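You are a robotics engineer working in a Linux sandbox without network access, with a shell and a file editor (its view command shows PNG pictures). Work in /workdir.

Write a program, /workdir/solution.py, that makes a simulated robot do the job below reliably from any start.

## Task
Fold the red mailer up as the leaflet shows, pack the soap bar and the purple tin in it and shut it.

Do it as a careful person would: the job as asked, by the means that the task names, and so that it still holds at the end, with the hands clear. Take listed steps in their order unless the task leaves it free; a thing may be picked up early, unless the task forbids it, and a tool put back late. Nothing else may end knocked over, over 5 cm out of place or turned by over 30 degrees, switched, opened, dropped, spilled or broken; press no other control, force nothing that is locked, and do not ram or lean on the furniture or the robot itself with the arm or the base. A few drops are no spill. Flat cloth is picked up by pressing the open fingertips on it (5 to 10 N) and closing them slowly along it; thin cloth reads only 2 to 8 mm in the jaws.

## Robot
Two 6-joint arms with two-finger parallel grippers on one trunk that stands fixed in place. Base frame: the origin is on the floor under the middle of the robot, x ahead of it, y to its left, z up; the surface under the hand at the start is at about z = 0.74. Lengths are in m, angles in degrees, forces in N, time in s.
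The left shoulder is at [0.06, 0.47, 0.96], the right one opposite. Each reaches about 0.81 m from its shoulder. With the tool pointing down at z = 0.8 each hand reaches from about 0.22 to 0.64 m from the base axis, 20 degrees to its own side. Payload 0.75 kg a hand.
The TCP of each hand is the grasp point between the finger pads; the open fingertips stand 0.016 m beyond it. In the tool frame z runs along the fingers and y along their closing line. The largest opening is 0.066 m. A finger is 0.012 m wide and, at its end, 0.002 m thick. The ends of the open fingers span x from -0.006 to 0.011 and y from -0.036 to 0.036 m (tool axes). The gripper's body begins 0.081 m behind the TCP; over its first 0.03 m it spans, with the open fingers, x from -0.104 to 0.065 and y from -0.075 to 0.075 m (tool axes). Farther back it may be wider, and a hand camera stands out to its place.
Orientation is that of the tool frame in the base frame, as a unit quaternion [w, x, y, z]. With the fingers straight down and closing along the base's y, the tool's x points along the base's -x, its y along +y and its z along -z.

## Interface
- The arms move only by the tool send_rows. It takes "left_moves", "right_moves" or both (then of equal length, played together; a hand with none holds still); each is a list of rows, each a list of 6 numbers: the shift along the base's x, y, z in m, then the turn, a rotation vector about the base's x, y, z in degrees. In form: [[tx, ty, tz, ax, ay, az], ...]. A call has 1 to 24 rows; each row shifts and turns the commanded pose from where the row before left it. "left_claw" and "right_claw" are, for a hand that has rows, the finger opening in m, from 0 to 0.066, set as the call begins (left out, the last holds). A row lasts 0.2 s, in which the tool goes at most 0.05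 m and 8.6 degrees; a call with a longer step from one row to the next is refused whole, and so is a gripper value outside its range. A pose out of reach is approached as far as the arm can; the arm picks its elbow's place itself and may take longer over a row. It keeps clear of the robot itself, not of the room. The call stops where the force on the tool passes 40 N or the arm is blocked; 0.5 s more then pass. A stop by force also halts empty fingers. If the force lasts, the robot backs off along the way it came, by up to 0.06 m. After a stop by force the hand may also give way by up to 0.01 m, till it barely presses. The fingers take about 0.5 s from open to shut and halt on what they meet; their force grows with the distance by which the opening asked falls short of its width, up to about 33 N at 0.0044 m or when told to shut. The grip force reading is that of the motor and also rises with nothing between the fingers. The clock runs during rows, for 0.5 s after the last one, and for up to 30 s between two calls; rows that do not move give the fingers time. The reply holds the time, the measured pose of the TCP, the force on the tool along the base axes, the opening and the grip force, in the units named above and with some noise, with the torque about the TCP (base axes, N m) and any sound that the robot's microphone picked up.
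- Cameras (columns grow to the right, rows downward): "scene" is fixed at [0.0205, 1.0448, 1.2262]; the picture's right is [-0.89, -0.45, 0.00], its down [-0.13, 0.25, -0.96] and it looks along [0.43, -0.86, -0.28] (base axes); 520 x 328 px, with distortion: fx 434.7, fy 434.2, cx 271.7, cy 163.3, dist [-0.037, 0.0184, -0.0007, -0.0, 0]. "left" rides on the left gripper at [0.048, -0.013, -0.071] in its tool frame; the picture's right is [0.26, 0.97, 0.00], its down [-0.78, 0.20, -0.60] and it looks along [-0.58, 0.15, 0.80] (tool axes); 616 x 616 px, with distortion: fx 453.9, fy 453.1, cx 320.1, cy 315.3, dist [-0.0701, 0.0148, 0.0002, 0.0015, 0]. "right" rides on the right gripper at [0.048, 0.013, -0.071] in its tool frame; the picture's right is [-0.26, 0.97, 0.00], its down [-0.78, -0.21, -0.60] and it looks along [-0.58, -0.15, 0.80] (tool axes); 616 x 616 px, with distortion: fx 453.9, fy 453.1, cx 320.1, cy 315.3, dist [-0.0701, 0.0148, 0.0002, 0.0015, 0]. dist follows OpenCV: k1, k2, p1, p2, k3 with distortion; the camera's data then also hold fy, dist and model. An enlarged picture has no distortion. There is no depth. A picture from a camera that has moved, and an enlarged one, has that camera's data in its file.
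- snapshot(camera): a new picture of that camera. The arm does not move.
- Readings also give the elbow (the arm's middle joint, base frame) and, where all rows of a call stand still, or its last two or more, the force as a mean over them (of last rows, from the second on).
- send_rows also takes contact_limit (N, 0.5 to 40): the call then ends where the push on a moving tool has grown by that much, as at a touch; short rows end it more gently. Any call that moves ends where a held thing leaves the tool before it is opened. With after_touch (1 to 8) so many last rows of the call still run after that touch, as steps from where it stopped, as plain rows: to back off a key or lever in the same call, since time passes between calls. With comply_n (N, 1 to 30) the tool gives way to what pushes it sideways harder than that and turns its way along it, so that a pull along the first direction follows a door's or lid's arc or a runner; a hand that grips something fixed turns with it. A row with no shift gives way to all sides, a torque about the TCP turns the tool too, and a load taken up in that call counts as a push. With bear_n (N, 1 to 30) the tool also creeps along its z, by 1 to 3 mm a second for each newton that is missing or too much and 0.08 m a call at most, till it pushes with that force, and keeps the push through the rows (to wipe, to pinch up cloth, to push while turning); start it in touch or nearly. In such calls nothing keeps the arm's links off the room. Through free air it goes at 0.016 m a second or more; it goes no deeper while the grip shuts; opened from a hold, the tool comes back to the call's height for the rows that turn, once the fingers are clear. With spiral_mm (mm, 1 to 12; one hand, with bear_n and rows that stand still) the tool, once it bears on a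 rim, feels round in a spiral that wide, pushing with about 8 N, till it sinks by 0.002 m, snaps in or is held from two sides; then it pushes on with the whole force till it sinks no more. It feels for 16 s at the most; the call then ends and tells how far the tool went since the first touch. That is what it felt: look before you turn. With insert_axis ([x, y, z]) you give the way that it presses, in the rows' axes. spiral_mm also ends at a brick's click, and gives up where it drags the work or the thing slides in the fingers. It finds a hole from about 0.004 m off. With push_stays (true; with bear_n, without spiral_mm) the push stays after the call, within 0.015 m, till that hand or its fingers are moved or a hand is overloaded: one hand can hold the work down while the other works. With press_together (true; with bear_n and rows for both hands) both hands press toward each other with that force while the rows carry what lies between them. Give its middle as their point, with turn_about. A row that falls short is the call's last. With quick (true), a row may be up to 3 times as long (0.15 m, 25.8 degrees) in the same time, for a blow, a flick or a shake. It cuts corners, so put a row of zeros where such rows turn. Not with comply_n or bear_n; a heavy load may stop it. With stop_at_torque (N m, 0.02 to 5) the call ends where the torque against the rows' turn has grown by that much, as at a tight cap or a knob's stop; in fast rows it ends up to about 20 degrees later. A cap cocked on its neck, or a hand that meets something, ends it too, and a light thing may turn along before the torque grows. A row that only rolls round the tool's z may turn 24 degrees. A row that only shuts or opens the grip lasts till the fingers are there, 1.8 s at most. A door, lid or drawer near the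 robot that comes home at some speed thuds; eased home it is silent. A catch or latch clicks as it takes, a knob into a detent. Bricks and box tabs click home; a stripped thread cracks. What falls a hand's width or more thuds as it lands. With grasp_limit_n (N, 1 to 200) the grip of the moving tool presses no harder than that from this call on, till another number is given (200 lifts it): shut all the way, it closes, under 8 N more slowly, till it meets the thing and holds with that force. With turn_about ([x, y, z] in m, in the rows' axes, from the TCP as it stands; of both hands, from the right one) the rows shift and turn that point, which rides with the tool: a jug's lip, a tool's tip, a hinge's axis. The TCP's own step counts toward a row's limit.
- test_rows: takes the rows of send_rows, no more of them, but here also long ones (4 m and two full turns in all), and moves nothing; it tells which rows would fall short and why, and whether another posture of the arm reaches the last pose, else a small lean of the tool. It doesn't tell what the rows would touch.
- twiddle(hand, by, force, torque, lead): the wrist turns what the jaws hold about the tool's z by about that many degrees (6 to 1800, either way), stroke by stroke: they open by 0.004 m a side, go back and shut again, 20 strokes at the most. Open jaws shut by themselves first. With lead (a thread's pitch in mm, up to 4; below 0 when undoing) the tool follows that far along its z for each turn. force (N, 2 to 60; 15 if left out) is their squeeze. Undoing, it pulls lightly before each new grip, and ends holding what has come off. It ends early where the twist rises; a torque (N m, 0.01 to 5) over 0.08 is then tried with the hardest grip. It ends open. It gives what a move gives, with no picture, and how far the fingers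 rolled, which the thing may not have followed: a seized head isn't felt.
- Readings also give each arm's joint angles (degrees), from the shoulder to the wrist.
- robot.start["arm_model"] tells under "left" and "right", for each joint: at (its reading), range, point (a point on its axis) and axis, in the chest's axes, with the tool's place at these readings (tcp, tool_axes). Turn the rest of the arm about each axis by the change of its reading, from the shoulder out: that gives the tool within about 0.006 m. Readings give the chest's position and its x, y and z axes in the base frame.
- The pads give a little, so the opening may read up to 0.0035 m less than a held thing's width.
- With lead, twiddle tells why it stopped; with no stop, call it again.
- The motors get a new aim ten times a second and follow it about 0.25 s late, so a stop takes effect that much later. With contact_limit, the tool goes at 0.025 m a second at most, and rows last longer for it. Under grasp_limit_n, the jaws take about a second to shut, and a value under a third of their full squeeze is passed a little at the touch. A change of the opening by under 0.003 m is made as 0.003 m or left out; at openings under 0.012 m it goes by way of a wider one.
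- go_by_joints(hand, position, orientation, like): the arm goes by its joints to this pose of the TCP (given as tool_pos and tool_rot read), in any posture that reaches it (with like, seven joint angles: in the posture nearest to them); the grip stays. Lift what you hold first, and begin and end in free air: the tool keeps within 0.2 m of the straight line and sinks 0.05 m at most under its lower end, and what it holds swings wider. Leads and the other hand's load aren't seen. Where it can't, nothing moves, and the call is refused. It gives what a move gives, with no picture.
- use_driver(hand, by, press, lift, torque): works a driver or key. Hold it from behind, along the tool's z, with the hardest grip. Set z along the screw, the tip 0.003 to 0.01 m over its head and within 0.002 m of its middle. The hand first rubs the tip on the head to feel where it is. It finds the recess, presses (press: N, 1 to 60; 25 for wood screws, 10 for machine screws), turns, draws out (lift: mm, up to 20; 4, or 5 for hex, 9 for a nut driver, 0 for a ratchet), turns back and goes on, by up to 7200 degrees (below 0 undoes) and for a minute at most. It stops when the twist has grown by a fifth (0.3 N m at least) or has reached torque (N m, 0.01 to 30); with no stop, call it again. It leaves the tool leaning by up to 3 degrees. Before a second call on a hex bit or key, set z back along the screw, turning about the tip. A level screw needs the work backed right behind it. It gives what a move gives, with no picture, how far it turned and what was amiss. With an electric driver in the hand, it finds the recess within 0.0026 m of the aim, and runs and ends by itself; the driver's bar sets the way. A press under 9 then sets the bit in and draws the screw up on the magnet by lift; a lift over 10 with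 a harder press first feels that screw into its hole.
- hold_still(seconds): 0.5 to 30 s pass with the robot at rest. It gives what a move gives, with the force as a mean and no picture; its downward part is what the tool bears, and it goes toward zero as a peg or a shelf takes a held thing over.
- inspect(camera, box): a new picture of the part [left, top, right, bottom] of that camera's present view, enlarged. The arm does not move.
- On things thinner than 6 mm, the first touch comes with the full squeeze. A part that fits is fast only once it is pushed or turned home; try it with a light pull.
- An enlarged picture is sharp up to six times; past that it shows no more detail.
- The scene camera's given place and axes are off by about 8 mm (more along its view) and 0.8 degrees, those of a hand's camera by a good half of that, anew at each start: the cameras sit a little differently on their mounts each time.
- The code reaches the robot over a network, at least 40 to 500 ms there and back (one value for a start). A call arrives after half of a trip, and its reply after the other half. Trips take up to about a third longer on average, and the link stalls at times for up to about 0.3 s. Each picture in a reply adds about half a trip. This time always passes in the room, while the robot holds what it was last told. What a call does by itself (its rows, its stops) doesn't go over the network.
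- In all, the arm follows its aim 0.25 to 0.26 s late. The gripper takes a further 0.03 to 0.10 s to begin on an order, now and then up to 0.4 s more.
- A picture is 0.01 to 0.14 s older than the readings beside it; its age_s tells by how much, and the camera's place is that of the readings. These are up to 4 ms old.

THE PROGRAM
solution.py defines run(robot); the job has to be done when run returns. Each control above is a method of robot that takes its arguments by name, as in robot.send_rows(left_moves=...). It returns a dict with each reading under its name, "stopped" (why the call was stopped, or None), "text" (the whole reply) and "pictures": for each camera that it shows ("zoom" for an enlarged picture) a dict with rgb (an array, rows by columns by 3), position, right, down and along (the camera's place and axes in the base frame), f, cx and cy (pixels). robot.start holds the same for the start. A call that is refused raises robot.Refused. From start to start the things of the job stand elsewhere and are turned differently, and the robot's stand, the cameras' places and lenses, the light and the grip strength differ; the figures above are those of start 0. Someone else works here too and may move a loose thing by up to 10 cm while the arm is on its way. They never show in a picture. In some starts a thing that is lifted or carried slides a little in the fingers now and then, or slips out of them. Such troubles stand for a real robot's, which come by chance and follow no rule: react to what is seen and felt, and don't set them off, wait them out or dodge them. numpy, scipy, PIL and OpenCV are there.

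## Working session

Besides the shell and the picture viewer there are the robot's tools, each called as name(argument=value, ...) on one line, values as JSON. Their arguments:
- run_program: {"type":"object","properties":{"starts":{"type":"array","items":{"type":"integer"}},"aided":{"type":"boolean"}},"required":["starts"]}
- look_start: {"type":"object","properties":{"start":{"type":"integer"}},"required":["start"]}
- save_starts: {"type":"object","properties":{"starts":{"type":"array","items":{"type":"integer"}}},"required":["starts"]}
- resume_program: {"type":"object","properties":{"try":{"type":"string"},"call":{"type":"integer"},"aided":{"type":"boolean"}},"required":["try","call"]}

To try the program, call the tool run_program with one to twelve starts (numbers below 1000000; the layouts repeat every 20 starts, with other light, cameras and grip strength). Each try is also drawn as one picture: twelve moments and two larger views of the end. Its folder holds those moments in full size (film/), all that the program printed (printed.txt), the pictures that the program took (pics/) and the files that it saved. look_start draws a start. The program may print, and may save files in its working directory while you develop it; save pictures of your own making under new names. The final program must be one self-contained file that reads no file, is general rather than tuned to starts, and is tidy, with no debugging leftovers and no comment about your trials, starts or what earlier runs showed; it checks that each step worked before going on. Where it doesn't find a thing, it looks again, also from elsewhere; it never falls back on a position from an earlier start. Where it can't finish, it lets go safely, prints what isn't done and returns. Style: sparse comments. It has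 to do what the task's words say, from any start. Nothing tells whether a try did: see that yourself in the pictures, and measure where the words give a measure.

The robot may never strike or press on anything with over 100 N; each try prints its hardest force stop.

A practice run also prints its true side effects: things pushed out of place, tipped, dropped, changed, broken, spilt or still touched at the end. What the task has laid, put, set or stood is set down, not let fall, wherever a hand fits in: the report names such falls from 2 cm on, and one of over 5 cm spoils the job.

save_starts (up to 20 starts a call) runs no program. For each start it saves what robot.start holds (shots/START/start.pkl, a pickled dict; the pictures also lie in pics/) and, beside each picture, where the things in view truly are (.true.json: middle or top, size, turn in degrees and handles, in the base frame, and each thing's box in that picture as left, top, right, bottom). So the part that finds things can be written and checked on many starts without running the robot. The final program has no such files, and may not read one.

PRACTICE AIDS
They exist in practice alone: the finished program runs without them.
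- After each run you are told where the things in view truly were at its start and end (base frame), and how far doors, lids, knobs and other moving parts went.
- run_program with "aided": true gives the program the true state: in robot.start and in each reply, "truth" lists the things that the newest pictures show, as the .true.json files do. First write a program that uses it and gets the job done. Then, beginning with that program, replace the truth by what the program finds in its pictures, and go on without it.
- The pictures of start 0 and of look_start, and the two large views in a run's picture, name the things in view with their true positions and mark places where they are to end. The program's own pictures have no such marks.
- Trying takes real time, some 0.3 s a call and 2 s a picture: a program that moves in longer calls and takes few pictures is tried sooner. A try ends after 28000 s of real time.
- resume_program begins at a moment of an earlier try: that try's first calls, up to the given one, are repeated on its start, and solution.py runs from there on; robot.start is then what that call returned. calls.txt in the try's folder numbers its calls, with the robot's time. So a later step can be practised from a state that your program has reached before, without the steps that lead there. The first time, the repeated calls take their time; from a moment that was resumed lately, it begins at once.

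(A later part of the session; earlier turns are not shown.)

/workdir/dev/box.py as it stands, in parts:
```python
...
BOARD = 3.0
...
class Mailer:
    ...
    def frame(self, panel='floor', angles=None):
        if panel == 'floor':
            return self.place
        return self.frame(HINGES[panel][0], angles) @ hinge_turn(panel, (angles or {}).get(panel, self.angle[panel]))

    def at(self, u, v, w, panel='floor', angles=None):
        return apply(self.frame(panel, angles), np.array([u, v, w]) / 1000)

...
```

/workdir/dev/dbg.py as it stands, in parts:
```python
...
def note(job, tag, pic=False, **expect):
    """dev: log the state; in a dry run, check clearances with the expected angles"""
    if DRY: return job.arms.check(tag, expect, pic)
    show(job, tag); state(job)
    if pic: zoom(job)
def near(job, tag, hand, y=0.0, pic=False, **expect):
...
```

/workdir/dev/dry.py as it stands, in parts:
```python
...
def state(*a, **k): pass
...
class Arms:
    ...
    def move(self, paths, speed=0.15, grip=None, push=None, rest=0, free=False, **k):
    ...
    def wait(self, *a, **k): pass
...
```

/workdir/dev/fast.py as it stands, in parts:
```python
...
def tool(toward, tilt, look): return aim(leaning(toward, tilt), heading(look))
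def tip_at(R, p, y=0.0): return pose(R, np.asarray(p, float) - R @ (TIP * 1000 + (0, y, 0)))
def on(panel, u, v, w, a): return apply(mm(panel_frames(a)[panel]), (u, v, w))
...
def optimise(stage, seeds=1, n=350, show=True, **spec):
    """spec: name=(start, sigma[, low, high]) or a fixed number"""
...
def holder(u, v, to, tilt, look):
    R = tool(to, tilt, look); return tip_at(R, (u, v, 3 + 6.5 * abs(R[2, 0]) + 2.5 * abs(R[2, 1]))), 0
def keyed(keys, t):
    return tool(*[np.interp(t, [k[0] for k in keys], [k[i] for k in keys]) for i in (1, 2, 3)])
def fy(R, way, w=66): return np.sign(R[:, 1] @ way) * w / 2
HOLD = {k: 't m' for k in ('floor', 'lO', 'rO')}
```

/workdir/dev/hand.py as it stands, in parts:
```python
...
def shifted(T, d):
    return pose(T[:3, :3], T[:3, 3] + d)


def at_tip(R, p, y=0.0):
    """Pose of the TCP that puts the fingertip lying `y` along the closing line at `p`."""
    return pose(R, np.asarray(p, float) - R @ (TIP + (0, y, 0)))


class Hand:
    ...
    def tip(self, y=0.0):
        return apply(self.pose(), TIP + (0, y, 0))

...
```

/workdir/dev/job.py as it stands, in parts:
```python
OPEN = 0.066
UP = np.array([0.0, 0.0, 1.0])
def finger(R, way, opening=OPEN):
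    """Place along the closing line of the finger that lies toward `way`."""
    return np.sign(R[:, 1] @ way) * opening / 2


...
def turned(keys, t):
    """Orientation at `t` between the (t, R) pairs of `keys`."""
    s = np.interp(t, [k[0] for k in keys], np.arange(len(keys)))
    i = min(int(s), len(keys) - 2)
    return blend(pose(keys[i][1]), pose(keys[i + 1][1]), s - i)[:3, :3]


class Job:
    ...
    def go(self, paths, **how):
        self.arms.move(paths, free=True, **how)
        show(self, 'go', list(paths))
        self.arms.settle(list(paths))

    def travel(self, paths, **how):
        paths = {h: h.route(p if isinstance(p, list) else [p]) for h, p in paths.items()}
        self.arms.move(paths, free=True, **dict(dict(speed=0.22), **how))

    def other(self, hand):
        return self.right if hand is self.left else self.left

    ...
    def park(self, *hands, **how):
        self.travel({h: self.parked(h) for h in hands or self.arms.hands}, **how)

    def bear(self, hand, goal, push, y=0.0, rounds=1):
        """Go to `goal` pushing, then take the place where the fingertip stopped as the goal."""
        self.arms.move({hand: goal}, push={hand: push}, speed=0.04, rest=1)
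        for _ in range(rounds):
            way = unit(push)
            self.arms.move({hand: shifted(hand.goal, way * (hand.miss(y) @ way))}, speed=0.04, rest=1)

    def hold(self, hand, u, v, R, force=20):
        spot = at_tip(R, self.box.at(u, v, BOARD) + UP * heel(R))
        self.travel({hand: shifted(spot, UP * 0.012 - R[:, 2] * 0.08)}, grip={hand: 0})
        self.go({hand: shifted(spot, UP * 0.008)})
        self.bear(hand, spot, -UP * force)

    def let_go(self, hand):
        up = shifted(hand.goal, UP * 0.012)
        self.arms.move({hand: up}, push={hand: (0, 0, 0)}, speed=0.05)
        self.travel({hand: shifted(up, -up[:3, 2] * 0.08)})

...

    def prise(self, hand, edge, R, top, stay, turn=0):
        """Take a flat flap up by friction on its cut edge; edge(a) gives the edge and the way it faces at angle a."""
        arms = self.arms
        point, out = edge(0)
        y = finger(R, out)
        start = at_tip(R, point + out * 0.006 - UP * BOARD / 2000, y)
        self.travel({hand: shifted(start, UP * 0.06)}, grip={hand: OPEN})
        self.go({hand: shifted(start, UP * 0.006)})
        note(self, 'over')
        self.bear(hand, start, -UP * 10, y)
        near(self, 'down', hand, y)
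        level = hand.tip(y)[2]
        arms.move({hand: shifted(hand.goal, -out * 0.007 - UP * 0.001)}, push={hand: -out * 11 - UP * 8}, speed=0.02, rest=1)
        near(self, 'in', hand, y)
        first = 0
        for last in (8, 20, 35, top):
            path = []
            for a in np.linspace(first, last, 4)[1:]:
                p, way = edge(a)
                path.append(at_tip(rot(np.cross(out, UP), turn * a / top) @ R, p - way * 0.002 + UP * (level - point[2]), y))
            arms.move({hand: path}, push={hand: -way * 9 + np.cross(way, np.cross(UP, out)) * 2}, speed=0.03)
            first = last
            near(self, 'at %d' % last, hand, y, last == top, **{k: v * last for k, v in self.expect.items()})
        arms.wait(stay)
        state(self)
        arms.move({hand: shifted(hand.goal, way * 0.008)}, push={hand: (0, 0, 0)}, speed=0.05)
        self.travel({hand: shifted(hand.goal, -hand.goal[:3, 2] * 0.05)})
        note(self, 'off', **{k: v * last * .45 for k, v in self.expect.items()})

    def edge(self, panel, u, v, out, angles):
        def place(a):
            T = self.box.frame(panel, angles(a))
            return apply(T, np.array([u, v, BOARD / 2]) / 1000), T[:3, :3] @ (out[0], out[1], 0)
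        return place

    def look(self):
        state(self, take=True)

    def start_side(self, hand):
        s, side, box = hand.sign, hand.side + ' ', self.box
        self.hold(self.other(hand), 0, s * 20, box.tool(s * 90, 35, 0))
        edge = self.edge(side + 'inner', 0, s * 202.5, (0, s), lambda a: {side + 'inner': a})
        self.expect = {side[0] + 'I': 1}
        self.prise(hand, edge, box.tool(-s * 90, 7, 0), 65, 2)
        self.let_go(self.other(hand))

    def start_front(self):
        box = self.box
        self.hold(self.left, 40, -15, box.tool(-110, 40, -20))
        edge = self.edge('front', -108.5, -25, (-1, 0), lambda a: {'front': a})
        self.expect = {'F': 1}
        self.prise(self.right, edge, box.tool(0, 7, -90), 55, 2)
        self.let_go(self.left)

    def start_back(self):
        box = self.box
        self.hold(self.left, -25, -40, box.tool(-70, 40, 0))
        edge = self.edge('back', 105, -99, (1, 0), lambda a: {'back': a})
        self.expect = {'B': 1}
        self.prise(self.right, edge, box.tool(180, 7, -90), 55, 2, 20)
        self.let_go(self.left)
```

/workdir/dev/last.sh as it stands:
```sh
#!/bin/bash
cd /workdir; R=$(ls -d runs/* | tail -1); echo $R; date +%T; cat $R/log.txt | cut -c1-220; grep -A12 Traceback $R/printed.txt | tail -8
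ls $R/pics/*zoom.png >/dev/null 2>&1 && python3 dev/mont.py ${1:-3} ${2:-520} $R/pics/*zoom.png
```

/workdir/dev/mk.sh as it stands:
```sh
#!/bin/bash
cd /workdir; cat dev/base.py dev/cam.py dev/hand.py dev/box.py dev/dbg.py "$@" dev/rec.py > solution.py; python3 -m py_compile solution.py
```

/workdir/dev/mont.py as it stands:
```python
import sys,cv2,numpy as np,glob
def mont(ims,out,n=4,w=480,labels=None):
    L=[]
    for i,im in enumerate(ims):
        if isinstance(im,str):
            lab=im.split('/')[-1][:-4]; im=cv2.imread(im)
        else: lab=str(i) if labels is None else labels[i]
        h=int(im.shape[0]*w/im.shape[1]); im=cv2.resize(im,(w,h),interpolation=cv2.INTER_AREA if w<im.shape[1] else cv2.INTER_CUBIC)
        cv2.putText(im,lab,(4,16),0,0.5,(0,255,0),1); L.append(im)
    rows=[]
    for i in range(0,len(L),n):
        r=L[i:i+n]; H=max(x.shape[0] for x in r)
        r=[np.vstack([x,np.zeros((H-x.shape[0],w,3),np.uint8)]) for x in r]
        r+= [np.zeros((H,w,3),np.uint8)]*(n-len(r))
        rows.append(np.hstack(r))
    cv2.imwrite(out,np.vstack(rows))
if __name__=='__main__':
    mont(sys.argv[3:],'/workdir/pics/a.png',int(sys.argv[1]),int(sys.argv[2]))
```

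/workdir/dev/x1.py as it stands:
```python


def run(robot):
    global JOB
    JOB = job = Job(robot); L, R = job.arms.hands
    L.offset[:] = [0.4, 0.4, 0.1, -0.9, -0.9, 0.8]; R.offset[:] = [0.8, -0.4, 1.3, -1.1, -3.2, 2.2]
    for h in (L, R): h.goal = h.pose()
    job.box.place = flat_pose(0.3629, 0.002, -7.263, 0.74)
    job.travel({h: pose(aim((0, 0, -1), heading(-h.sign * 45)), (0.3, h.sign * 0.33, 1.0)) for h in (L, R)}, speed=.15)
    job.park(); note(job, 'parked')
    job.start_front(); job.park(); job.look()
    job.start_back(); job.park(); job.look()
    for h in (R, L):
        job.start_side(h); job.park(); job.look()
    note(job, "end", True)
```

```bash
cd /workdir; cat dev/t2.py dev/t3.py; cat runs/021_start1/log.txt | cut -c1-200 | sed 's/ ?.*//' | head -90
```

```text
exec(open('dev/base.py').read()+open('dev/cam.py').read())
import pickle,sys
from scipy import ndimage as ndi
from scipy.optimize import least_squares
sys.path.insert(0,'dev'); from mont import mont
half=[(-98,0),(-99,5),(-103,9),(-108.5,10.5),(-108.5,85.5),(-106.8,85.5),(-105,110),(-91,135),(-60,135),(-56,131),(-56,88),(-54.3,88),(-54.3,143.4),(-50.5,143.4),(-48,202.5),
 (-38,202.5),(-36,205.5),(-21,205.5),(-19,202.5),(19,202.5),(21,205.5),(36,205.5),(38,202.5),(48,202.5),(50.5,143.4),(54.3,143.4),(54.3,88),(56,88),(56,131),(60,135),(91,135),(105,110),(106.8,85.5),(109,85.5),(109,77),(111,77),
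 (114,88),(122,100),(137,112),(154,122),(190,122),(205,77),(213.5,77),(213.5,71.5),(241,71.5),(251,69),(258,62),(261,52),(261,0)]
half=np.array(half,float)
def samples(half,step=3):
    P=[];N=[];I=[]
    for s in (1,-1):
        h=half*[1,s]
        for i,(a,b) in enumerate(zip(h[:-1],h[1:])):
            L=np.linalg.norm(b-a)
            if L<5 or (abs(a[0]-b[0])<1 and 53<abs(a[0])<57.5 and L>30): continue
            n=max(1,int(L/step)); t=(np.arange(n)+.5)/n*(L-3)/L+1.5/L
            d=(b-a)/L
            for tt in t: P.append(a+(b-a)*tt); N.append(np.array([-d[1],d[0]])*s); I.append((i,tt,s))
    return np.c_[np.array(P)/1000,np.full(len(P),0.002)],np.c_[N,np.zeros(len(N))],np.array(I)
def feat(rgb):
    f=cv2.GaussianBlur(rgb.astype(np.float32),(0,0),0.7)
    return np.clip(f[...,0]-f[...,1],0,None), (f[...,0]-f[...,1])/(f[...,0]+20), f.max(-1)
def search(v,F,T,P,N,rng):
    p=v.project(P,T); q=v.project(P+N*0.001,T); a=v.project(P+np.cross(N,[0,0,1])*0.001,T)-p
    n=np.c_[a[:,1],-a[:,0]]; n/=np.linalg.norm(n,axis=1)[:,None]; n*=np.sign(((q-p)*n).sum(1))[:,None]
    s=np.arange(-rng-5,rng+5.01,0.5)
    G=p[:,None]+n[:,None]*s[None,:,None]
    f=[ndi.map_coordinates(x,[G[...,1],G[...,0]],order=1,cval=np.nan) for x in F]
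    g=(f[0][:,:-4]-f[0][:,4:])[:,8:-8]
    ins=f[1][:,:-20]; out=f[1][:,20:]; br=f[2][:,20:]
    g=np.nan_to_num(g)*(ins>0.38)*(out<0.2)*(br>75)
    k=g.argmax(1); i=np.arange(len(k)); ok=g[i,k]>15
    kk=np.clip(k,1,g.shape[1]-2); a,b,c=g[i,kk-1],g[i,kk],g[i,kk+1]
    off=s[10:-10][k]+0.5*np.clip(0.5*(a-c)/np.minimum(a-2*b+c,-1e-6),-1,1)
    return ok,p+n*off[:,None],n
def fit(v,B,P,N):
    F=feat(v.rgb); T=inv(B)@v.read
    T0=T.copy()
    for rng in (40,30,20,10,5,3,3):
        ok,m,n=search(v,F,T,P,N,rng)
        def Tx(x): return T0@pose(from_rotvec(x[:3]),x[3:])
        def res(x): return np.r_[((v.project(P[ok],Tx(x))-m[ok])*n[ok]).sum(1),x[:3]/0.05,x[3:]/0.01]
        D=inv(T0)@T
        s=least_squares(res,np.r_[rotvec(D[:3,:3]),D[:3,3]],loss='cauchy',f_scale=max(rng/6,0.7),x_scale=[.01]*3+[.003]*3)
        T=Tx(s.x)
    return T,ok,m,n,np.median(np.abs(s.fun[:-6]))
if __name__=='__main__':
    L=pickle.load(open('runs/004_start1/log.pkl','rb'))
    B=flat_pose(0.3629,0.002,-7.263,0.74)
    P,N,I=samples(half)
    acc=np.zeros((1800,1800,3));W=np.zeros((1800,1800,1))
    for r in L[1:-2]:
        h=list(r['pictures'])[0]
        v=View(r['pictures'][h])
        T,ok,m,n,e=fit(v,B,P,N)
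        v.T=B@T
        tool=v.read@inv(View(L[0]['pictures'][h]).read)@read_pose(L[0],h); true=v.T@inv(v.read)@tool
        print(h[0],ok.sum(),round(e,2),'tcp',np.round((true-tool)[:3,3]*1000,1),'rot',np.round(np.degrees(rotvec(true[:3,:3]@tool[:3,:3].T)),1),'in tool',np.round(tool[:3,:3].T@(true-tool)[:3,3]*1000,1),np.round(np.degrees(rotvec(tool[:3,:3].T@true[:3,:3])),1))
        if ok.sum()>120 and e<0.7:
            im=v.from_above(v.rgb,B,(-0.15,0.3,-0.225,0.225),0.00025,0.002)[:1800,:1800].astype(float)
            fm=v.from_above(cv2.erode((cv2.blur(v.rgb.max(-1),(9,9))>85).astype(np.uint8),np.ones((9,9))),B,(-0.15,0.3,-0.225,0.225),0.00025,0.002)[:1800,:1800,None]
            gx,gy=np.meshgrid(np.arange(1800)*.00025-.15,np.arange(1800)*.00025-.225)
            d=np.sqrt((gx-T[0,3])**2+(gy-T[1,3])**2+T[2,3]**2); w=(fm*((T[2,3]/d**2)**4)[...,None])
            acc+=im*w;W+=w
    acc[1:]+=acc[1:][::-1].copy();W[1:]+=W[1:][::-1].copy()
    im=(acc/np.maximum(W,1e-9)).astype(np.uint8)[900:,100:1700,::-1].copy()
    for u in range(-120,280,10):
        cv2.line(im,((u+125)*4,0),((u+125)*4,900),(90,90,90),1) if u%50==0 else cv2.line(im,((u+125)*4,0),((u+125)*4,8),(0,0,0),1)
    for u in range(0,220,50): cv2.line(im,(0,u*4),(1600,u*4),(90,90,90),1)
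    for a in half: cv2.circle(im,(int((a[0]+125)*4),int(a[1]*4)),2,(255,0,0),-1)
    cv2.imwrite('pics/a.png',im)
src=open('dev/t2.py').read().split("if __name__")[0]
exec(src)
import warnings; warnings.simplefilter('ignore')
L=pickle.load(open(sys.argv[1]+'/log.pkl','rb'))
st=int(sys.argv[1].split('start')[1].strip('/'))%20
tp=np.load('dev/true_poses.npy')[st]
B=flat_pose(tp[0],tp[1],np.degrees(tp[2]),0.74)
P,N,I=samples(half)
np.set_printoptions(suppress=True,linewidth=200)
for side in SIDES:
    ch=Chain(L[0],side); C=inv(read_pose(L[0],side))@View(L[0]['pictures'][side]).read
    D=[]; q=np.array([33,-18,120,0,78,-12.])
    for r in L[1:-2]:
        if side not in r['pictures']: continue
        v=View(r['pictures'][side]); T,ok,m,n,e=fit(v,B,P,N)
        tool=v.read@inv(C); q,err=ch.solve(tool,q)
        J=np.array([((v.project(P[ok],T@pose(from_rotvec(d[:3]),d[3:]))-v.project(P[ok],T))*n[ok]).sum(1)/1e-5 for d in np.eye(6)*1e-5]).T
        cov=np.linalg.inv(J.T@J)*(1.5**2)+np.diag([1e-3]*3+[2e-4]*3)**2
        Wt=np.linalg.cholesky(np.linalg.inv(cov)).T
        F,pts,axes=ch.frames(q)
        masses=[(0.8,(pts[1]+pts[2])/2,1),(0.4,(pts[2]+pts[3])/2,2),(0.4,(pts[3]+pts[4])/2,3),(0.9,pts[4]+0.09*F[:3,2],4)]
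        tau=np.array([sum(np.cross(c-pts[j],[0,0,-9.8*m_])@axes[j] for m_,c,k in masses if k>=j) for j in range(6)])
        D.append((q.copy(),tau,B@T,Wt,tool@inv(F)))
    for name,sd in [('off+cam',[3]*6+[1e-4]*6+[.5]*3+[4]*3+[1e-4]*6+[1e-4]*6),('+sag',[3]*6+[1]*6+[.5]*3+[4]*3+[1e-4]*6+[1e-4]*6),('+base',[3]*6+[1]*6+[.5]*3+[4]*3+[.1,.1,.1,1,1,1]+[1e-4]*6),('+gain',[3]*6+[1]*6+[.5]*3+[4]*3+[1e-4]*6+[1]*6),('+all',[3]*6+[1]*6+[.5]*3+[4]*3+[1,1,1,5,5,5]+[1]*6)]:
        sd=np.array(sd)
        def errs(x):
            o=[]
            for q,tau,T,Wt,fix in D:
                M=pose(from_rotvec(np.radians(x[18:21])),x[21:24]/1000)@fix@ch.frames(q+x[:6]+x[6:12]*tau+x[24:30]*np.radians(q-[45,15,95,0,55,0]))[0]@C@pose(from_rotvec(np.radians(x[12:15])),x[15:18]/1000)
                E=inv(T)@M; o.append((Wt@np.r_[rotvec(E[:3,:3]),E[:3,3]],((M@inv(C))-(T@inv(C)))[:3,3]*1000))
            return o
        s=least_squares(lambda y:np.r_[np.concatenate([e[0] for e in errs(y*sd)]),y],np.zeros(30))
        x=s.x*sd; e=np.array([e[1] for e in errs(x)])
        print(side,name,round(s.cost,1),'tcp rms',e.std(0).round(2),'off',x[:6].round(1),'sag',x[6:12].round(2),'cam',x[12:18].round(1),x[18:].round(1) if name=='+all' else '')
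    print(np.array([d[1] for d in D])[:3].round(2))
2: parked  
3:       box (0.363 0.002 0.741) -7.0 moved (0 0) 0.3 tilt 0 
5: go | l (39 -15 11) e(-1 -0 -1) F(-3 3 2) w0.0  
13: go | r (-83 -26 9) e(-1 -1 -1) F(0 1 0) w66.1  
16: over | l (37 -13 1) e(-3 2 0) F(-8 9 26) w0.0 | r (-82 -24 10) e(0 1 0) F(2 5 -1) w66.1  
17:       box (0.364 0.001 0.741) -7.4 moved (1 -1) -0.2 tilt 0 
20: down r (-114.1 -27.1 0.3) goal (-114 -25 0) F (-1 -2 17) w66 box (1 -1) 0.0    
22: in r (-109.6 -26.2 0.2) goal (-107 -25 -1) F (-13 -7 13) w66 box (1 -1) 0.0    
24: at 8 r (-101.2 -26.9 4.7) goal (-106 -25 8) F (-5 -0 -5) w66 box (6 -1) 0.4  F=5  
26: at 20 r (-99.9 -26.8 12.9) goal (-103 -25 18) F (-7 0 -5) w66 box (6 -1) 0.4    
28: at 35 r (-81.6 -29.2 28.6) goal (-97 -25 30) F (1 -0 -2) w66 box (6 -1) 0.4    
30: at 55 r (-72.5 -30.3 38.5) goal (-84 -25 43) F (-0 0 -2) w66 box (6 -1) 0.4    
33:       box (0.368 0.000 0.741) -6.9 moved (6 -1) 0.4 tilt 0 
35: off | l (41 -13 1) e(1 2 -0) F(-3 6 25) w0.0 | r (-62 -24 105) e(0 1 1) F(-0 0 -1) w66.1  
36:       box (0.368 0.000 0.741) -6.9 moved (6 -1) 0.4 tilt 0 
41:       box (0.368 0.001 0.742) -7.0 moved (6 -1) 0.3 tilt 0 
43: go | l (-26 -40 13) e(-1 -0 0) F(-2 2 2) w0.0  
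51: go | r (77 -100 9) e(-1 -1 -1) F(1 0 1) w66.1  
54: over | l (-26 -39 3) e(-1 1 0) F(-6 10 27) w0.0 | r (78 -99 10) e(-1 0 -0) F(3 3 -2) w66.1  
55:       box (0.368 0.000 0.741) -6.8 moved (0 -0) 0.2 tilt 0 
58: down r (109.9 -101.0 -1.4) goal (111 -99 -1) F (-5 -4 15) w65 box (0 -1) 0.3    
60: in r (107.9 -101.3 -1.4) goal (104 -99 -2) F (16 3 2) w66 box (0 -1) 0.3    
62: at 8 r (106.8 -102.7 4.8) goal (103 -99 5) F (14 2 -4) w66 box (0 -1) -0.1  B=6 rBe=3  
64: at 20 r (104.9 -103.0 13.8) goal (100 -99 15) F (15 4 -4) w66 box (0 -1) -0.2  B=14 rBe=12  
66: at 35 r (99.3 -104.1 25.7) goal (94 -99 27) F (13 2 -0) w66 box (-0 -2) -0.7  B=28 rBe=16  
68: at 55 r (71.3 -97.1 31.7) goal (82 -99 39) F (3 5 -2) w66 box (-0 -2) -0.7  B=6  
71:       box (0.368 -0.001 0.741) -7.7 moved (-0 -2) -0.7 tilt 0 B=6
73: off | l (-27 -40 3) e(-2 0 -0) F(-6 8 27) w0.0 | r (44 -98 90) e(1 1 3) F(2 2 -1) w66.1  
74:       box (0.368 -0.001 0.741) -7.7 moved (-0 -2) -0.7 tilt 0 B=6
79:       box (0.368 0.000 0.742) -8.0 moved (-0 -1) -1.0 tilt 0 
81: go | l (-1 -19 12) e(-1 1 0) F(-2 4 2) w0.0  
86: go | r (-0 -177 11) e(-0 -1 1) F(1 -0 2) w66.1  
89: over | l (-2 -18 2) e(-2 2 -0) F(-6 11 25) w0.0 | r (0 -176 9) e(0 -0 -1) F(1 1 -1) w66.1  
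90:       box (0.368 -0.001 0.741) -7.5 moved (1 -1) 0.4 tilt 0 B=7
93: down r (-0.9 -210.7 -1.1) goal (0 -208 -1) F (-2 -1 17) w66 box (1 -1) 0.4  B=7  
95: in r (-0.8 -203.8 -1.0) goal (0 -202 -2) F (-4 -16 11) w66 box (1 -1) 0.4  B=7  
97: at 8 r (-0.7 -203.7 3.3) goal (0 -200 6) F (-1 -12 -3) w66 box (1 -1) 0.4  B=7 rO=2  
99: at 20 r (-0.7 -202.1 13.4) goal (0 -197 16) F (-1 -12 -1) w66 box (1 -1) 0.4  B=7 rT=8 rI=8  
101: at 35 r (-0.8 -197.3 25.9) goal (0 -191 28) F (-1 -15 2) w66 box (1 -1) 0.4  B=7 rT=13 rI=16  
103: at 65 r (-0.6 -174.5 47.3) goal (0 -171 45) F (-5 -12 16) w66 box (1 -1) 0.4  B=7 rI=66  
106:       box (0.369 -0.001 0.741) -7.6 moved (1 -1) 0.4 tilt 0 B=7 rI=68
108: off | l (-2 -19 2) e(-2 1 -0) F(-6 10 28) w0.0 | r (2 -147 108) e(2 1 2) F(0 0 -2) w66.1  
109:       box (0.369 -0.001 0.741) -7.9 moved (1 -1) 0.1 tilt 0 B=7 rI=35
113:       box (0.369 -0.001 0.742) -8.0 moved (1 -1) 0.0 tilt 0 rI=35
115: go | r (1 19 13) e(1 -1 1) F(-2 -2 2) w0.0  
122: go | l (-3 175 10) e(-3 -1 -0) F(1 -1 2) w65.8  
125: over | l (-1 177 10) e(-1 1 -0) F(2 -3 -2) w65.8 | r (-2 18 2) e(-2 -2 -0) F(-7 -10 27) w0.0  
126:       box (0.369 0.000 0.741) -7.6 moved (0 1) 0.4 tilt 0 B=7
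129: down l (-3.6 211.5 -2.7) goal (0 209 -3) F (-5 2 21) w66 box (0 1) 0.4  B=7  
131: in l (-1.9 202.9 -2.2) goal (0 202 -4) F (-7 14 15) w66 box (1 1) 0.3  B=7  
133: at 8 l (-1.8 203.0 1.6) goal (0 200 4) F (-3 10 -3) w66 box (1 1) 0.3  B=7 lO=2  
135: at 20 l (-1.6 201.5 11.0) goal (0 197 15) F (-3 11 -1) w66 box (1 1) 0.3  B=7 lT=7 lI=7  
137: at 35 l (-1.5 197.5 23.1) goal (0 191 26) F (-4 13 1) w66 box (1 1) 0.3  B=7 lT=13 lI=14  
139: at 65 l (-1.3 178.9 43.1) goal (0 171 43) F (-7 14 14) w66 box (1 1) 0.3  B=7 lI=58  
142:       box (0.370 0.000 0.741) -7.7 moved (1 1) 0.3 tilt 0 B=7 lI=60
144: off | l (1 147 105) e(1 -1 1) F(-0 0 -2) w65.8 | r (-2 19 2) e(-2 -1 -0) F(-8 -10 28) w0.0  
145:       box (0.370 0.000 0.741) -7.7 moved (1 2) 0.3 tilt 0 B=7 lI=30
149:       box (0.370 0.000 0.742) -8.0 moved (1 1) 0.0 tilt 0 lI=30 rI=35
149: end  
150:       box (0.370 0.000 0.742) -8.0 moved (0 0) 0.0 tilt 0 lI=30 rI=35
```

View /workdir/start0/pics/000_scene.png

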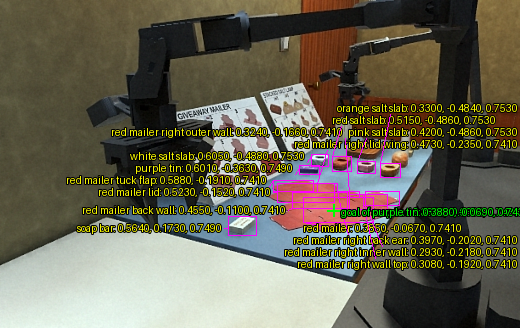

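```bash
cd /workdir; cat > dev/o2.py <<'EOF'
exec(open('/workdir/dev/fast.py').read())
def front(hu, hv, ht, hl, hk, pv, k0, v1, t1, l1, k1, t2, l2, k2, t3, l3, k3):
    H = holder(hu, hv, ht, hl, hk); out = np.array([-1., 0, 0])
    R = tool(0, 7, k0); y = fy(R, out); s = '+-'[int(y < 0)]
    tch = dict(left=HOLD, right={'F': 't%s m%s' % (s, s), 'floor': ''})
    for a in (0, 30):
        A = dict(F=a); yield A, dict(left=H, right=(tip_at(R, on('F', -108.5, pv, 0, A), y), 66)), tch
    yield (12 - abs(hv - pv) * .3, 'offset')
    keys = [(10, t1, l1, k1), (70, t2, l2, k2), (140, t3, l3, k3)]
    for a in (10, 40, 70, 105, 140):
        R = keyed(keys, a); A = dict(F=a); y = fy(R, out)
        e = on('F', -108.5, v1, 0, A); p = e + R[:, 2] * 9 if a < 85 else on('F', -99, v1, -1, A); p[2] = max(p[2], 1)
        yield A, dict(left=H, right=(tip_at(R, p, y), 66)), tch
    yield (16 - abs(hv - v1) * .06, 'offset2')
for k0, pv in ((90, -25), (90, 25), (-90, -25), (-90, 25)):
    optimise(front, 1, 500, hu=(30, 10, -10, 42), hv=(pv+20, 20, -70, 70), ht=(-111, 15), hl=(38, 6), hk=(20, 40), pv=(pv, 8, 20 if pv > 0 else -70, 70 if pv > 0 else -20), k0=k0, v1=(-33, 10, -70, -20),
         t1=(0, 15), l1=(21, 3, 18, 30), k1=(90, 8, 75, 105), t2=(49, 20), l2=(14, 6), k2=(77, 15), t3=(85, 20), l3=(24, 8), k3=(54, 20), x=362, y=-5, yaw=-6)
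EOF
time python3 dev/o2.py
```

```text
front -1.3 k0=90 x=362 y=-5 yaw=-6 hu=26 hv=7 ht=-122 hl=38 hk=41 pv=-25 v1=-21 t1=13 l1=18 k1=95 t2=86 l2=12 k2=73 t3=87 l3=25 k3=71 | 2 offset@2; 3 r plat@3; 3 hands cam-rail@0; 5 r t--floor@0; 10 l m--B@0
front 0.1 k0=90 x=362 y=-5 yaw=-6 hu=28 hv=50 ht=-130 hl=39 hk=23 pv=26 v1=-22 t1=53 l1=18 k1=93 t2=93 l2=8 k2=57 t3=45 l3=18 k3=72 | 5 r t--floor@0; 5 offset@2; 5 hands cam-rail@0; 8 r f+-F@3; 8 l m+-B@0
front -5.8 k0=-90 x=362 y=-5 yaw=-6 hu=40 hv=7 ht=-100 hl=35 hk=0 pv=-20 v1=-29 t1=36 l1=18 k1=89 t2=85 l2=25 k2=81 t3=95 l3=30 k3=66 | -1 r q6@0; -0 r m+-F@3; -0 r t+-F@6; 3 r plat@3; 4 offset@2
front -5.7 k0=-90 x=362 y=-5 yaw=-6 hu=29 hv=53 ht=-113 hl=38 hk=45 pv=23 v1=-22 t1=35 l1=18 k1=90 t2=87 l2=25 k2=81 t3=94 l3=23 k3=68 | -1 r q6@0; -1 r m+-F@3; -0 r t+-F@6; 3 offset@2; 4 hands cam-rail@1
real	0m45.873s
user	0m40.743s
sys	0m4.739s
```

```bash
cd /workdir; python3 - <<'EOF'
s=open('dev/job.py').read()
i=s.index("    def prise("); j=s.index("    def edge(")
s=s[:i]+'''    def prise(self, hand, edge, R, stops, force, stay):
        """Take a flat flap up by friction on its cut edge; edge(a) gives the edge and the way it faces at angle a."""
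        arms, holder = self.arms, self.other(hand)
        point, out = edge(0)
        y = finger(R, out)
        start = at_tip(R, point + out * 0.006 - UP * BOARD / 2000, y)
        self.travel({hand: shifted(start, UP * 0.06)}, grip={hand: OPEN})
        self.go({hand: shifted(start, UP * 0.006)})
        note(self, 'over')
        self.bear(hand, start, -UP * 10, y)
        near(self, 'down', hand, y)
        level, held = hand.tip(y)[2], holder.push
        arms.move({hand: shifted(hand.goal, -out * 0.007 - UP * 0.001)}, speed=0.02, rest=1,
                  push={hand: -out * (force + 2) - UP * 8, holder: held + out * (force - 8)})
        near(self, 'in', hand, y)
        for first, last in zip((0,) + stops, stops):
            path = []
            for a in np.linspace(first, last, 4)[1:]:
                p, way = edge(a)
                path.append(at_tip(R, p - way * 0.002 + UP * (level - point[2]), y))
            arms.move({hand: path}, push={hand: -way * force + np.cross(way, np.cross(UP, out)) * 2}, speed=0.03)
            near(self, 'at %d' % last, hand, y, last == stops[-1], **{k: v * last for k, v in self.expect.items()})
        arms.wait(stay)
        state(self)
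        arms.move({hand: shifted(hand.goal, way * 0.008)}, push={hand: (0, 0, 0), holder: held}, speed=0.05)
        note(self, 'off', **{k: v * last * .4 for k, v in self.expect.items()})

    def swing(self, hand, place, stops, y=0.0, push=None, speed=0.05):
        """Follow place(a) through the angles of `stops`."""
        for first, last in zip(stops, stops[1:]):
            path = [place(a) for a in np.linspace(first, last, int(abs(last - first) / 6) + 2)[1:]]
            self.arms.move({hand: path}, push={hand: push(last)} if push else None, speed=speed)
            near(self, 'at %d' % last, hand, y, last == stops[-1], **{k: v * last for k, v in self.expect.items()})

    def withdraw(self, hand, way, far=0.05):
        self.arms.move({hand: shifted(hand.goal, way)}, push={hand: (0, 0, 0)}, speed=0.06)
        self.travel({hand: shifted(hand.goal, -hand.goal[:3, 2] * far)})

'''+s[j:]
i=s.index("    def start_side(")
s=s[:i]+'''    def start_side(self, hand):
        s, side, box = hand.sign, hand.side + ' ', self.box
        self.hold(self.other(hand), 0, s * 20, box.tool(s * 90, 35, 0))
        edge = self.edge(side + 'inner', 0, s * 202.5, (0, s), lambda a: {side + 'inner': a})
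        self.expect = {side[0] + 'I': 1}
        self.prise(hand, edge, box.tool(-s * 90, 7, 0), (8, 20, 35, 65), 9, 2)
        self.withdraw(hand, UP * 0.005)
        self.let_go(self.other(hand))

    def front(self):
        box, hand = self.box, self.right
        self.hold(self.left, 28, 50, box.tool(-130, 39, 23), 23)
        edge = self.edge('front', -108.5, 26, (-1, 0), lambda a: {'front': a})
        self.expect = {'F': 1}
        self.prise(hand, edge, box.tool(0, 7, 90), (8, 20, 30, 40), 14, 3)
        keys = [(10, box.tool(0, 18, 92)), (70, box.tool(60, 12, 70)), (140, box.tool(70, 22, 65))]
        y = finger(keys[0][1], box.way(-1, 0, 0))

        def place(a):
            R, A = turned(keys, a), {'front': a}
            p = box.at(-108.5, -25, 0, 'front', A) + R[:, 2] * 0.009
            p += np.interp(a, (70, 100), (0, 1)) * (box.at(-99, -25, -1, 'front', A) - p)
            return at_tip(R, np.r_[p[:2], max(p[2], box.at(0, 0, 1)[2])], y)
        start = at_tip(keys[0][1], box.at(-116, -25, 1), y)
        self.go({hand: [shifted(hand.goal, box.way(-0.008, 0, 0)), shifted(start, UP * 0.006)]})
        self.bear(hand, start, -UP * 3, y)
        near(self, 'down', hand, y)
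        self.arms.move({hand: place(10)}, speed=0.04)
        near(self, 'under', hand, y, True)
        self.swing(hand, place, (10, 30, 60, 90, 120, 145), y, lambda a: box.frame('front', {'front': a})[:3, 2] * a / 18)
        self.arms.wait(10)
        state(self)
        self.withdraw(hand, UP * 0.03 + box.way(-0.02, 0, 0))
        note(self, 'off', True, F=83)
        self.let_go(self.left)
'''
open('dev/job.py','w').write(s)
s=open('dev/x1.py').read()
i=s.index("    job.start_front()")
s=s[:i]+'''    job.front(); job.park(); job.look()
    note(job, "end", True)
'''
open('dev/x1.py','w').write(s)
EOF
python3 dev/dry.py dev/job.py dev/x1.py && dev/mk.sh dev/job.py dev/x1.py
```

```text
parked            | q [32, 0, 116, 10, 59, -63] [32, 0, 116, 10, 59, -63]
over             l box 14 f+1-B@0.5; l table 23 block-@0.5; r box 6 f+1-F@1.0; r plat 29 rail-p@1.0 | q [69, 54, 60, -8, 64, -11]
down             l box 14 f+1-B@0.5; l table 23 block-@0.5; r box 6 f+1-F@1.0; r plat 28 rail-p@0.5 | q [69, 55, 60, -8, 64, -11]
in               l box 14 f+1-B@1.0; l table 23 block-@1.0; r box -1 f+1-F@1.0; hands 26 cam-rail@1.0 | q [68, 55, 59, -8, 64, -11]
at 8             l box 14 f+1-B@1.0; l table 23 block-@1.0; r box -2 f+1-F@1.0; hands 24 cam-rail@1.0 | q [68, 54, 59, -7, 65, -12]
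at 20            l box 14 f+1-B@1.0; l table 23 block-@1.0; r box -2 f+1-F@1.0; hands 23 cam-rail@1.0 | q [68, 54, 59, -7, 66, -12]
at 30            l box 14 f+1-B@1.0; l table 23 block-@1.0; r box -2 f+1-F@1.0; hands 24 cam-rail@1.0 | q [67, 53, 58, -7, 67, -13]
at 40            l box 14 f+1-B@1.0; l table 23 block-@1.0; r box -2 f+1-F@1.0; hands 24 cam-rail@1.0 | q [67, 53, 57, -7, 68, -13]
off              l box 14 f+1-B@1.0; l table 23 block-@1.0; r box 20 f+1-F@1.0 | q [67, 52, 58, -7, 69, -13]
down             l box 14 f+1-B@0.1; l table 23 block-@0.1; r box 7 f+1-F@0.4; r plat 1 rail-p@1.0 | q [72, 44, 82, -22, 53, 1]
under            l box 14 f+1-B@1.0; l table 23 block-@1.0; r box 3 f+1-F@1.0; r plat 12 rail-p@1.0 | q [71, 44, 81, -22, 53, 0]
at 30            l box 14 f+1-B@0.5; l table 23 block-@0.5; r box -0 f+1-F@1.0; r plat 16 rail-p@0.5 | q [68, 41, 84, -16, 50, 1]
at 60            l box 14 f+1-B@0.3; l table 23 block-@0.3; r box -2 f+1-F@1.0 | q [63, 37, 88, -6, 45, 0]
at 90            l box 14 f+1-B@0.5; l table 23 block-@0.5; r box -2 f+1-F@1.0 | q [58, 35, 91, 0, 40, -3]
at 120           l box 14 f+1-B@0.5; l table 23 block-@0.5; r box -1 f+1-F@0.5 | q [55, 35, 93, 4, 33, -7]
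at 145           l box 14 f+1-B@0.5; l table 23 block-@0.5; r box 0 f+1-F@1.0 | q [53, 37, 94, 8, 28, -11]
off              l box 14 f+1-B@0.1; l table 23 block-@0.1; r box 5 f+1-F@0.1 | q [55, 24, 100, 5, 35, -6]
end              l box 23 f+1-B@0.0 | q [32, 0, 116, 10, 59, -63] [32, 0, 116, 10, 59, -63]
```

```bash
cd /workdir; sed -i 's/(10, box.tool(0, 18, 92))/(10, box.tool(35, 16, 92))/; s/box.at(-116, -25, 1), y)/box.at(-114, -25, 2), y)/' dev/job.py; python3 dev/dry.py dev/job.py dev/x1.py down under | cut -c1-150 && dev/mk.sh dev/job.py dev/x1.py
```

```text
down             l box 14 f+1-B@0.5; l table 23 block-@0.5; r box 6 f+1-F@1.0; r plat 28 rail-p@0.5 | q [69, 55, 60, -8, 64, -11]
down             l box 14 f+1-B@0.1; l table 23 block-@0.1; r box 6 f+1-F@0.6; r plat 11 rail-p@0.7 | q [69, 40, 91, -17, 38, -4]
under            l box 14 f+1-B@1.0; l table 23 block-@1.0; r box 3 f+1-F@1.0; r plat 19 rail-p@1.0 | q [68, 40, 90, -17, 39, -6]
```

run_program(starts=[1], aided=true)

```text
start 1: the program ran to its end; ended at 75 s after 67 calls; force stops 0; side effects: none; picture: runs/022_start1/film.png
truly, at the start (base frame, m): red mailer middle [0.363, 0.002, 0.741], turned -97.0 degrees; soap bar middle [0.655, 0.265, 0.749], turned -63.0 degrees; red mailer inside top [0.367, 0.001, 0.743], turned -97.0 degrees; purple tin middle [0.62, -0.215, 0.749], turned 115.0 degrees; red mailer right outer wall middle [0.348, -0.113, 0.741], turned to -0.0 degrees (shut 90.0, open 0.0); red mailer right wall top middle [0.345, -0.144, 0.741], turned to 0.0 degrees (shut 90.0, open 0.0); red mailer right front ear middle [0.27, -0.096, 0.741], turned to -0.0 degrees (shut 90.0, open 0.0); red mailer right inner wall middle [0.341, -0.174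, 0.741], turned to 0.0 degrees (shut 90.0, open 0.0); red mailer right back ear middle [0.429, -0.116, 0.741], turned to 0.0 degrees (shut 90.0, open 0.0); red mailer front wall middle [0.282, 0.012, 0.741], turned to 0.0 degrees (shut 90.0, open 0.0); red mailer back wall middle [0.444, -0.008, 0.741], turned to -0.0 degrees (shut 90.0, open 0.0); red mailer right lid wing middle [0.512, -0.115, 0.741], turned to 0.0 degrees (shut 90.0, open 0.0); red mailer lid middle [0.523, -0.018, 0.741], turned to -0.0 degrees (shut 90.0, open 0.0); red mailer left outer wall middle [0.378, 0.117, 0.741], turned to -0.0 degrees (shut 90.0, open 0.0); red mailer left front ear middle [0.297, 0.12, 0.741], turned to -0.0 degrees (shut 90.0, open 0.0); red mailer left back ear middle [0.456, 0.1, 0.741], turned to 0.0 degrees (shut 90.0, open 0.0)
truly, at the end (base frame, m): red mailer middle [0.366, 0.001, 0.741], turned -96.0 degrees; soap bar middle [0.655, 0.265, 0.749], turned -63.0 degrees; red mailer inside top [0.37, 0.0, 0.743], turned -96.0 degrees; purple tin middle [0.62, -0.215, 0.749], turned 115.0 degrees; red mailer right inner wall middle [0.346, -0.175, 0.742], turned to -0.0 degrees (shut 90.0, open 0.0); red mailer left inner wall middle [0.386, 0.177, 0.742], turned to -0.0 degrees (shut 90.0, open 0.0); orange salt slab middle [0.33, -0.384, 0.753], turned -94.0 degrees; red mailer right wall top middle [0.349, -0.145, 0.742], turned to -0.0 degrees (shut 90.0, open 0.0); red mailer left wall top middle [0.382, 0.147, 0.742], turned to -0.0 degrees (shut 90.0, open 0.0); pink salt slab middle [0.42, -0.386, 0.753], turned -94.0 degrees; red mailer left front ear middle [0.299, 0.118, 0.747], turned to 0.0 degrees (shut 90.0, open 0.0); red mailer right outer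 wall middle [0.353, -0.114, 0.742], turned to 0.1 degrees (shut 90.0, open 0.0); red mailer left outer wall middle [0.379, 0.116, 0.742], turned to 0.0 degrees (shut 90.0, open 0.0); red mailer right front ear middle [0.274, -0.098, 0.747], turned to -0.0 degrees (shut 90.0, open 0.0); red mailer right back ear middle [0.433, -0.116, 0.742], turned to 0.0 degrees (shut 90.0, open 0.0); red mailer left back ear middle [0.458, 0.1, 0.742], turned to 0.0 degrees (shut 90.0, open 0.0)
truly, parts that move: red mailer right outer wall turns from 90 (shut) to 0 (open) degrees: -0 at the start, -0 to 0.1 on the way, 0.1 at the end; red mailer right wall top turns from 90 (shut) to 0 (open) degrees: 0 at the start, 0 to 0 on the way, -0 at the end; red mailer right front ear turns from 90 (shut) to 0 (open) degrees: -0 at the start, -0 to -0 on the way, -0 at the end; red mailer right inner wall turns from 90 (shut) to 0 (open) degrees: 0 at the start, 0 to 0 on the way, -0 at the end; red mailer right back ear turns from 90 (shut) to 0 (open) degrees: 0 at the start, 0 to 0 on the way, 0 at the end; red mailer front wall turns from 90 (shut) to 0 (open) degrees: 0 at the start, 0 to 27.3 on the way, 11.1 at the end; red mailer back wall turns from 90 (shut) to 0 (open) degrees: -0 at the start, -0 to -0 on the way, 0 at the end; red mailer right lid wing turns from 90 (shut) to 0 (open) degrees: 0 at the start, 0 to 0 on the way, -0 at the end
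```

```bash
cd /workdir; dev/last.sh 3 500 | sed 's/ ?.*//'
```

```text
runs/022_start1
21:30:23
2: parked  
3:       box (0.363 0.002 0.741) -7.0 moved (0 0) 0.3 tilt 0 
5: go | l (27 51 14) e(-1 1 -2) F(2 -1 2) w0.0  
12: go | r (-83 26 9) e(-1 0 -1) F(-0 2 1) w66.1  
15: over | l (26 53 3) e(-2 3 -0) F(-7 10 28) w0.0 | r (-81 26 10) e(1 -0 -0) F(1 2 -1) w66.1  
16:       box (0.363 0.002 0.741) -7.2 moved (0 -0) 0.0 tilt 0 
19: down r (-113.8 24.4 0.4) goal (-114 26 0) F (-1 -1 18) w66 box (0 -0) 0.0    
21: in r (-106.5 26.2 0.2) goal (-107 26 -1) F (-19 -15 15) w66 box (0 -0) 0.0    
23: at 8 r (-106.1 26.1 3.7) goal (-106 26 8) F (-13 2 -3) w66 box (1 -0) -0.2  F=4  
25: at 20 r (-105.0 24.9 9.9) goal (-103 26 18) F (-13 -1 -4) w66 box (2 -0) 0.4  F=10  
27: at 30 r (-103.8 24.7 14.6) goal (-99 26 27) F (-14 1 -5) w66 box (2 -0) 0.4  F=16  
29: at 40 r (-100.0 23.8 22.9) goal (-94 26 34) F (-14 -1 -1) w66 box (2 -1) 0.8  F=25  
32:       box (0.365 0.001 0.741) -6.4 moved (2 -1) 0.8 tilt 0 F=27
33: off | l (27 53 3) e(-1 3 0) F(-4 3 19) w0.0 | r (-67 25 43) e(1 -1 -0) F(3 7 -1) w66.1  
34:       box (0.365 0.001 0.741) -6.2 moved (3 -1) 1.0 tilt 0 F=10
35: go | r (-79 -22 16) e(3 2 0) F(2 4 -2) w66.1  
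41: down r (-115.8 -27.6 1.4) goal (-114 -25 1) F (-2 -8 12) w66 box (3 -1) 1.0  F=10  
43: under r (-113.0 -23.7 1.5) goal (-106 -24 1) F (-7 -10 10) w66 box (3 -1) 1.0  F=10  
46: at 30 r (-101.7 -20.4 18.5) goal (-100 -24 19) F (-2 2 -4) w66 box (3 -1) 1.0  F=13  
48: at 60 r (-74.3 -20.6 43.2) goal (-81 -23 39) F (-1 0 -3) w66 box (3 -1) 1.0  F=11  
50: at 90 r (-46.7 -26.0 48.7) goal (-56 -24 47) F (2 5 -2) w66 box (3 -1) 1.0  F=11  
52: at 120 r (-25.0 -30.0 38.1) goal (-34 -25 42) F (1 1 2) w66 box (3 -1) 0.8  F=11  
54: at 145 r (-12.8 -31.8 20.9) goal (-19 -25 29) F (1 0 2) w66 box (3 -1) 0.8  F=11  
57:       box (0.366 0.001 0.741) -6.4 moved (3 -1) 0.8 tilt 0 F=11
59: off | l (28 53 3) e(-0 3 0) F(-2 1 16) w0.0 | r (-13 -56 106) e(2 1 2) F(2 2 -1) w66.1  
60:       box (0.366 0.001 0.741) -6.4 moved (3 -1) 0.8 tilt 0 F=11
65:       box (0.366 0.001 0.741) -6.0 moved (3 -1) 1.3 tilt 0 
65: end  
66:       box (0.366 0.001 0.741) -6.0 moved (0 0) 0.0 tilt 0 
```

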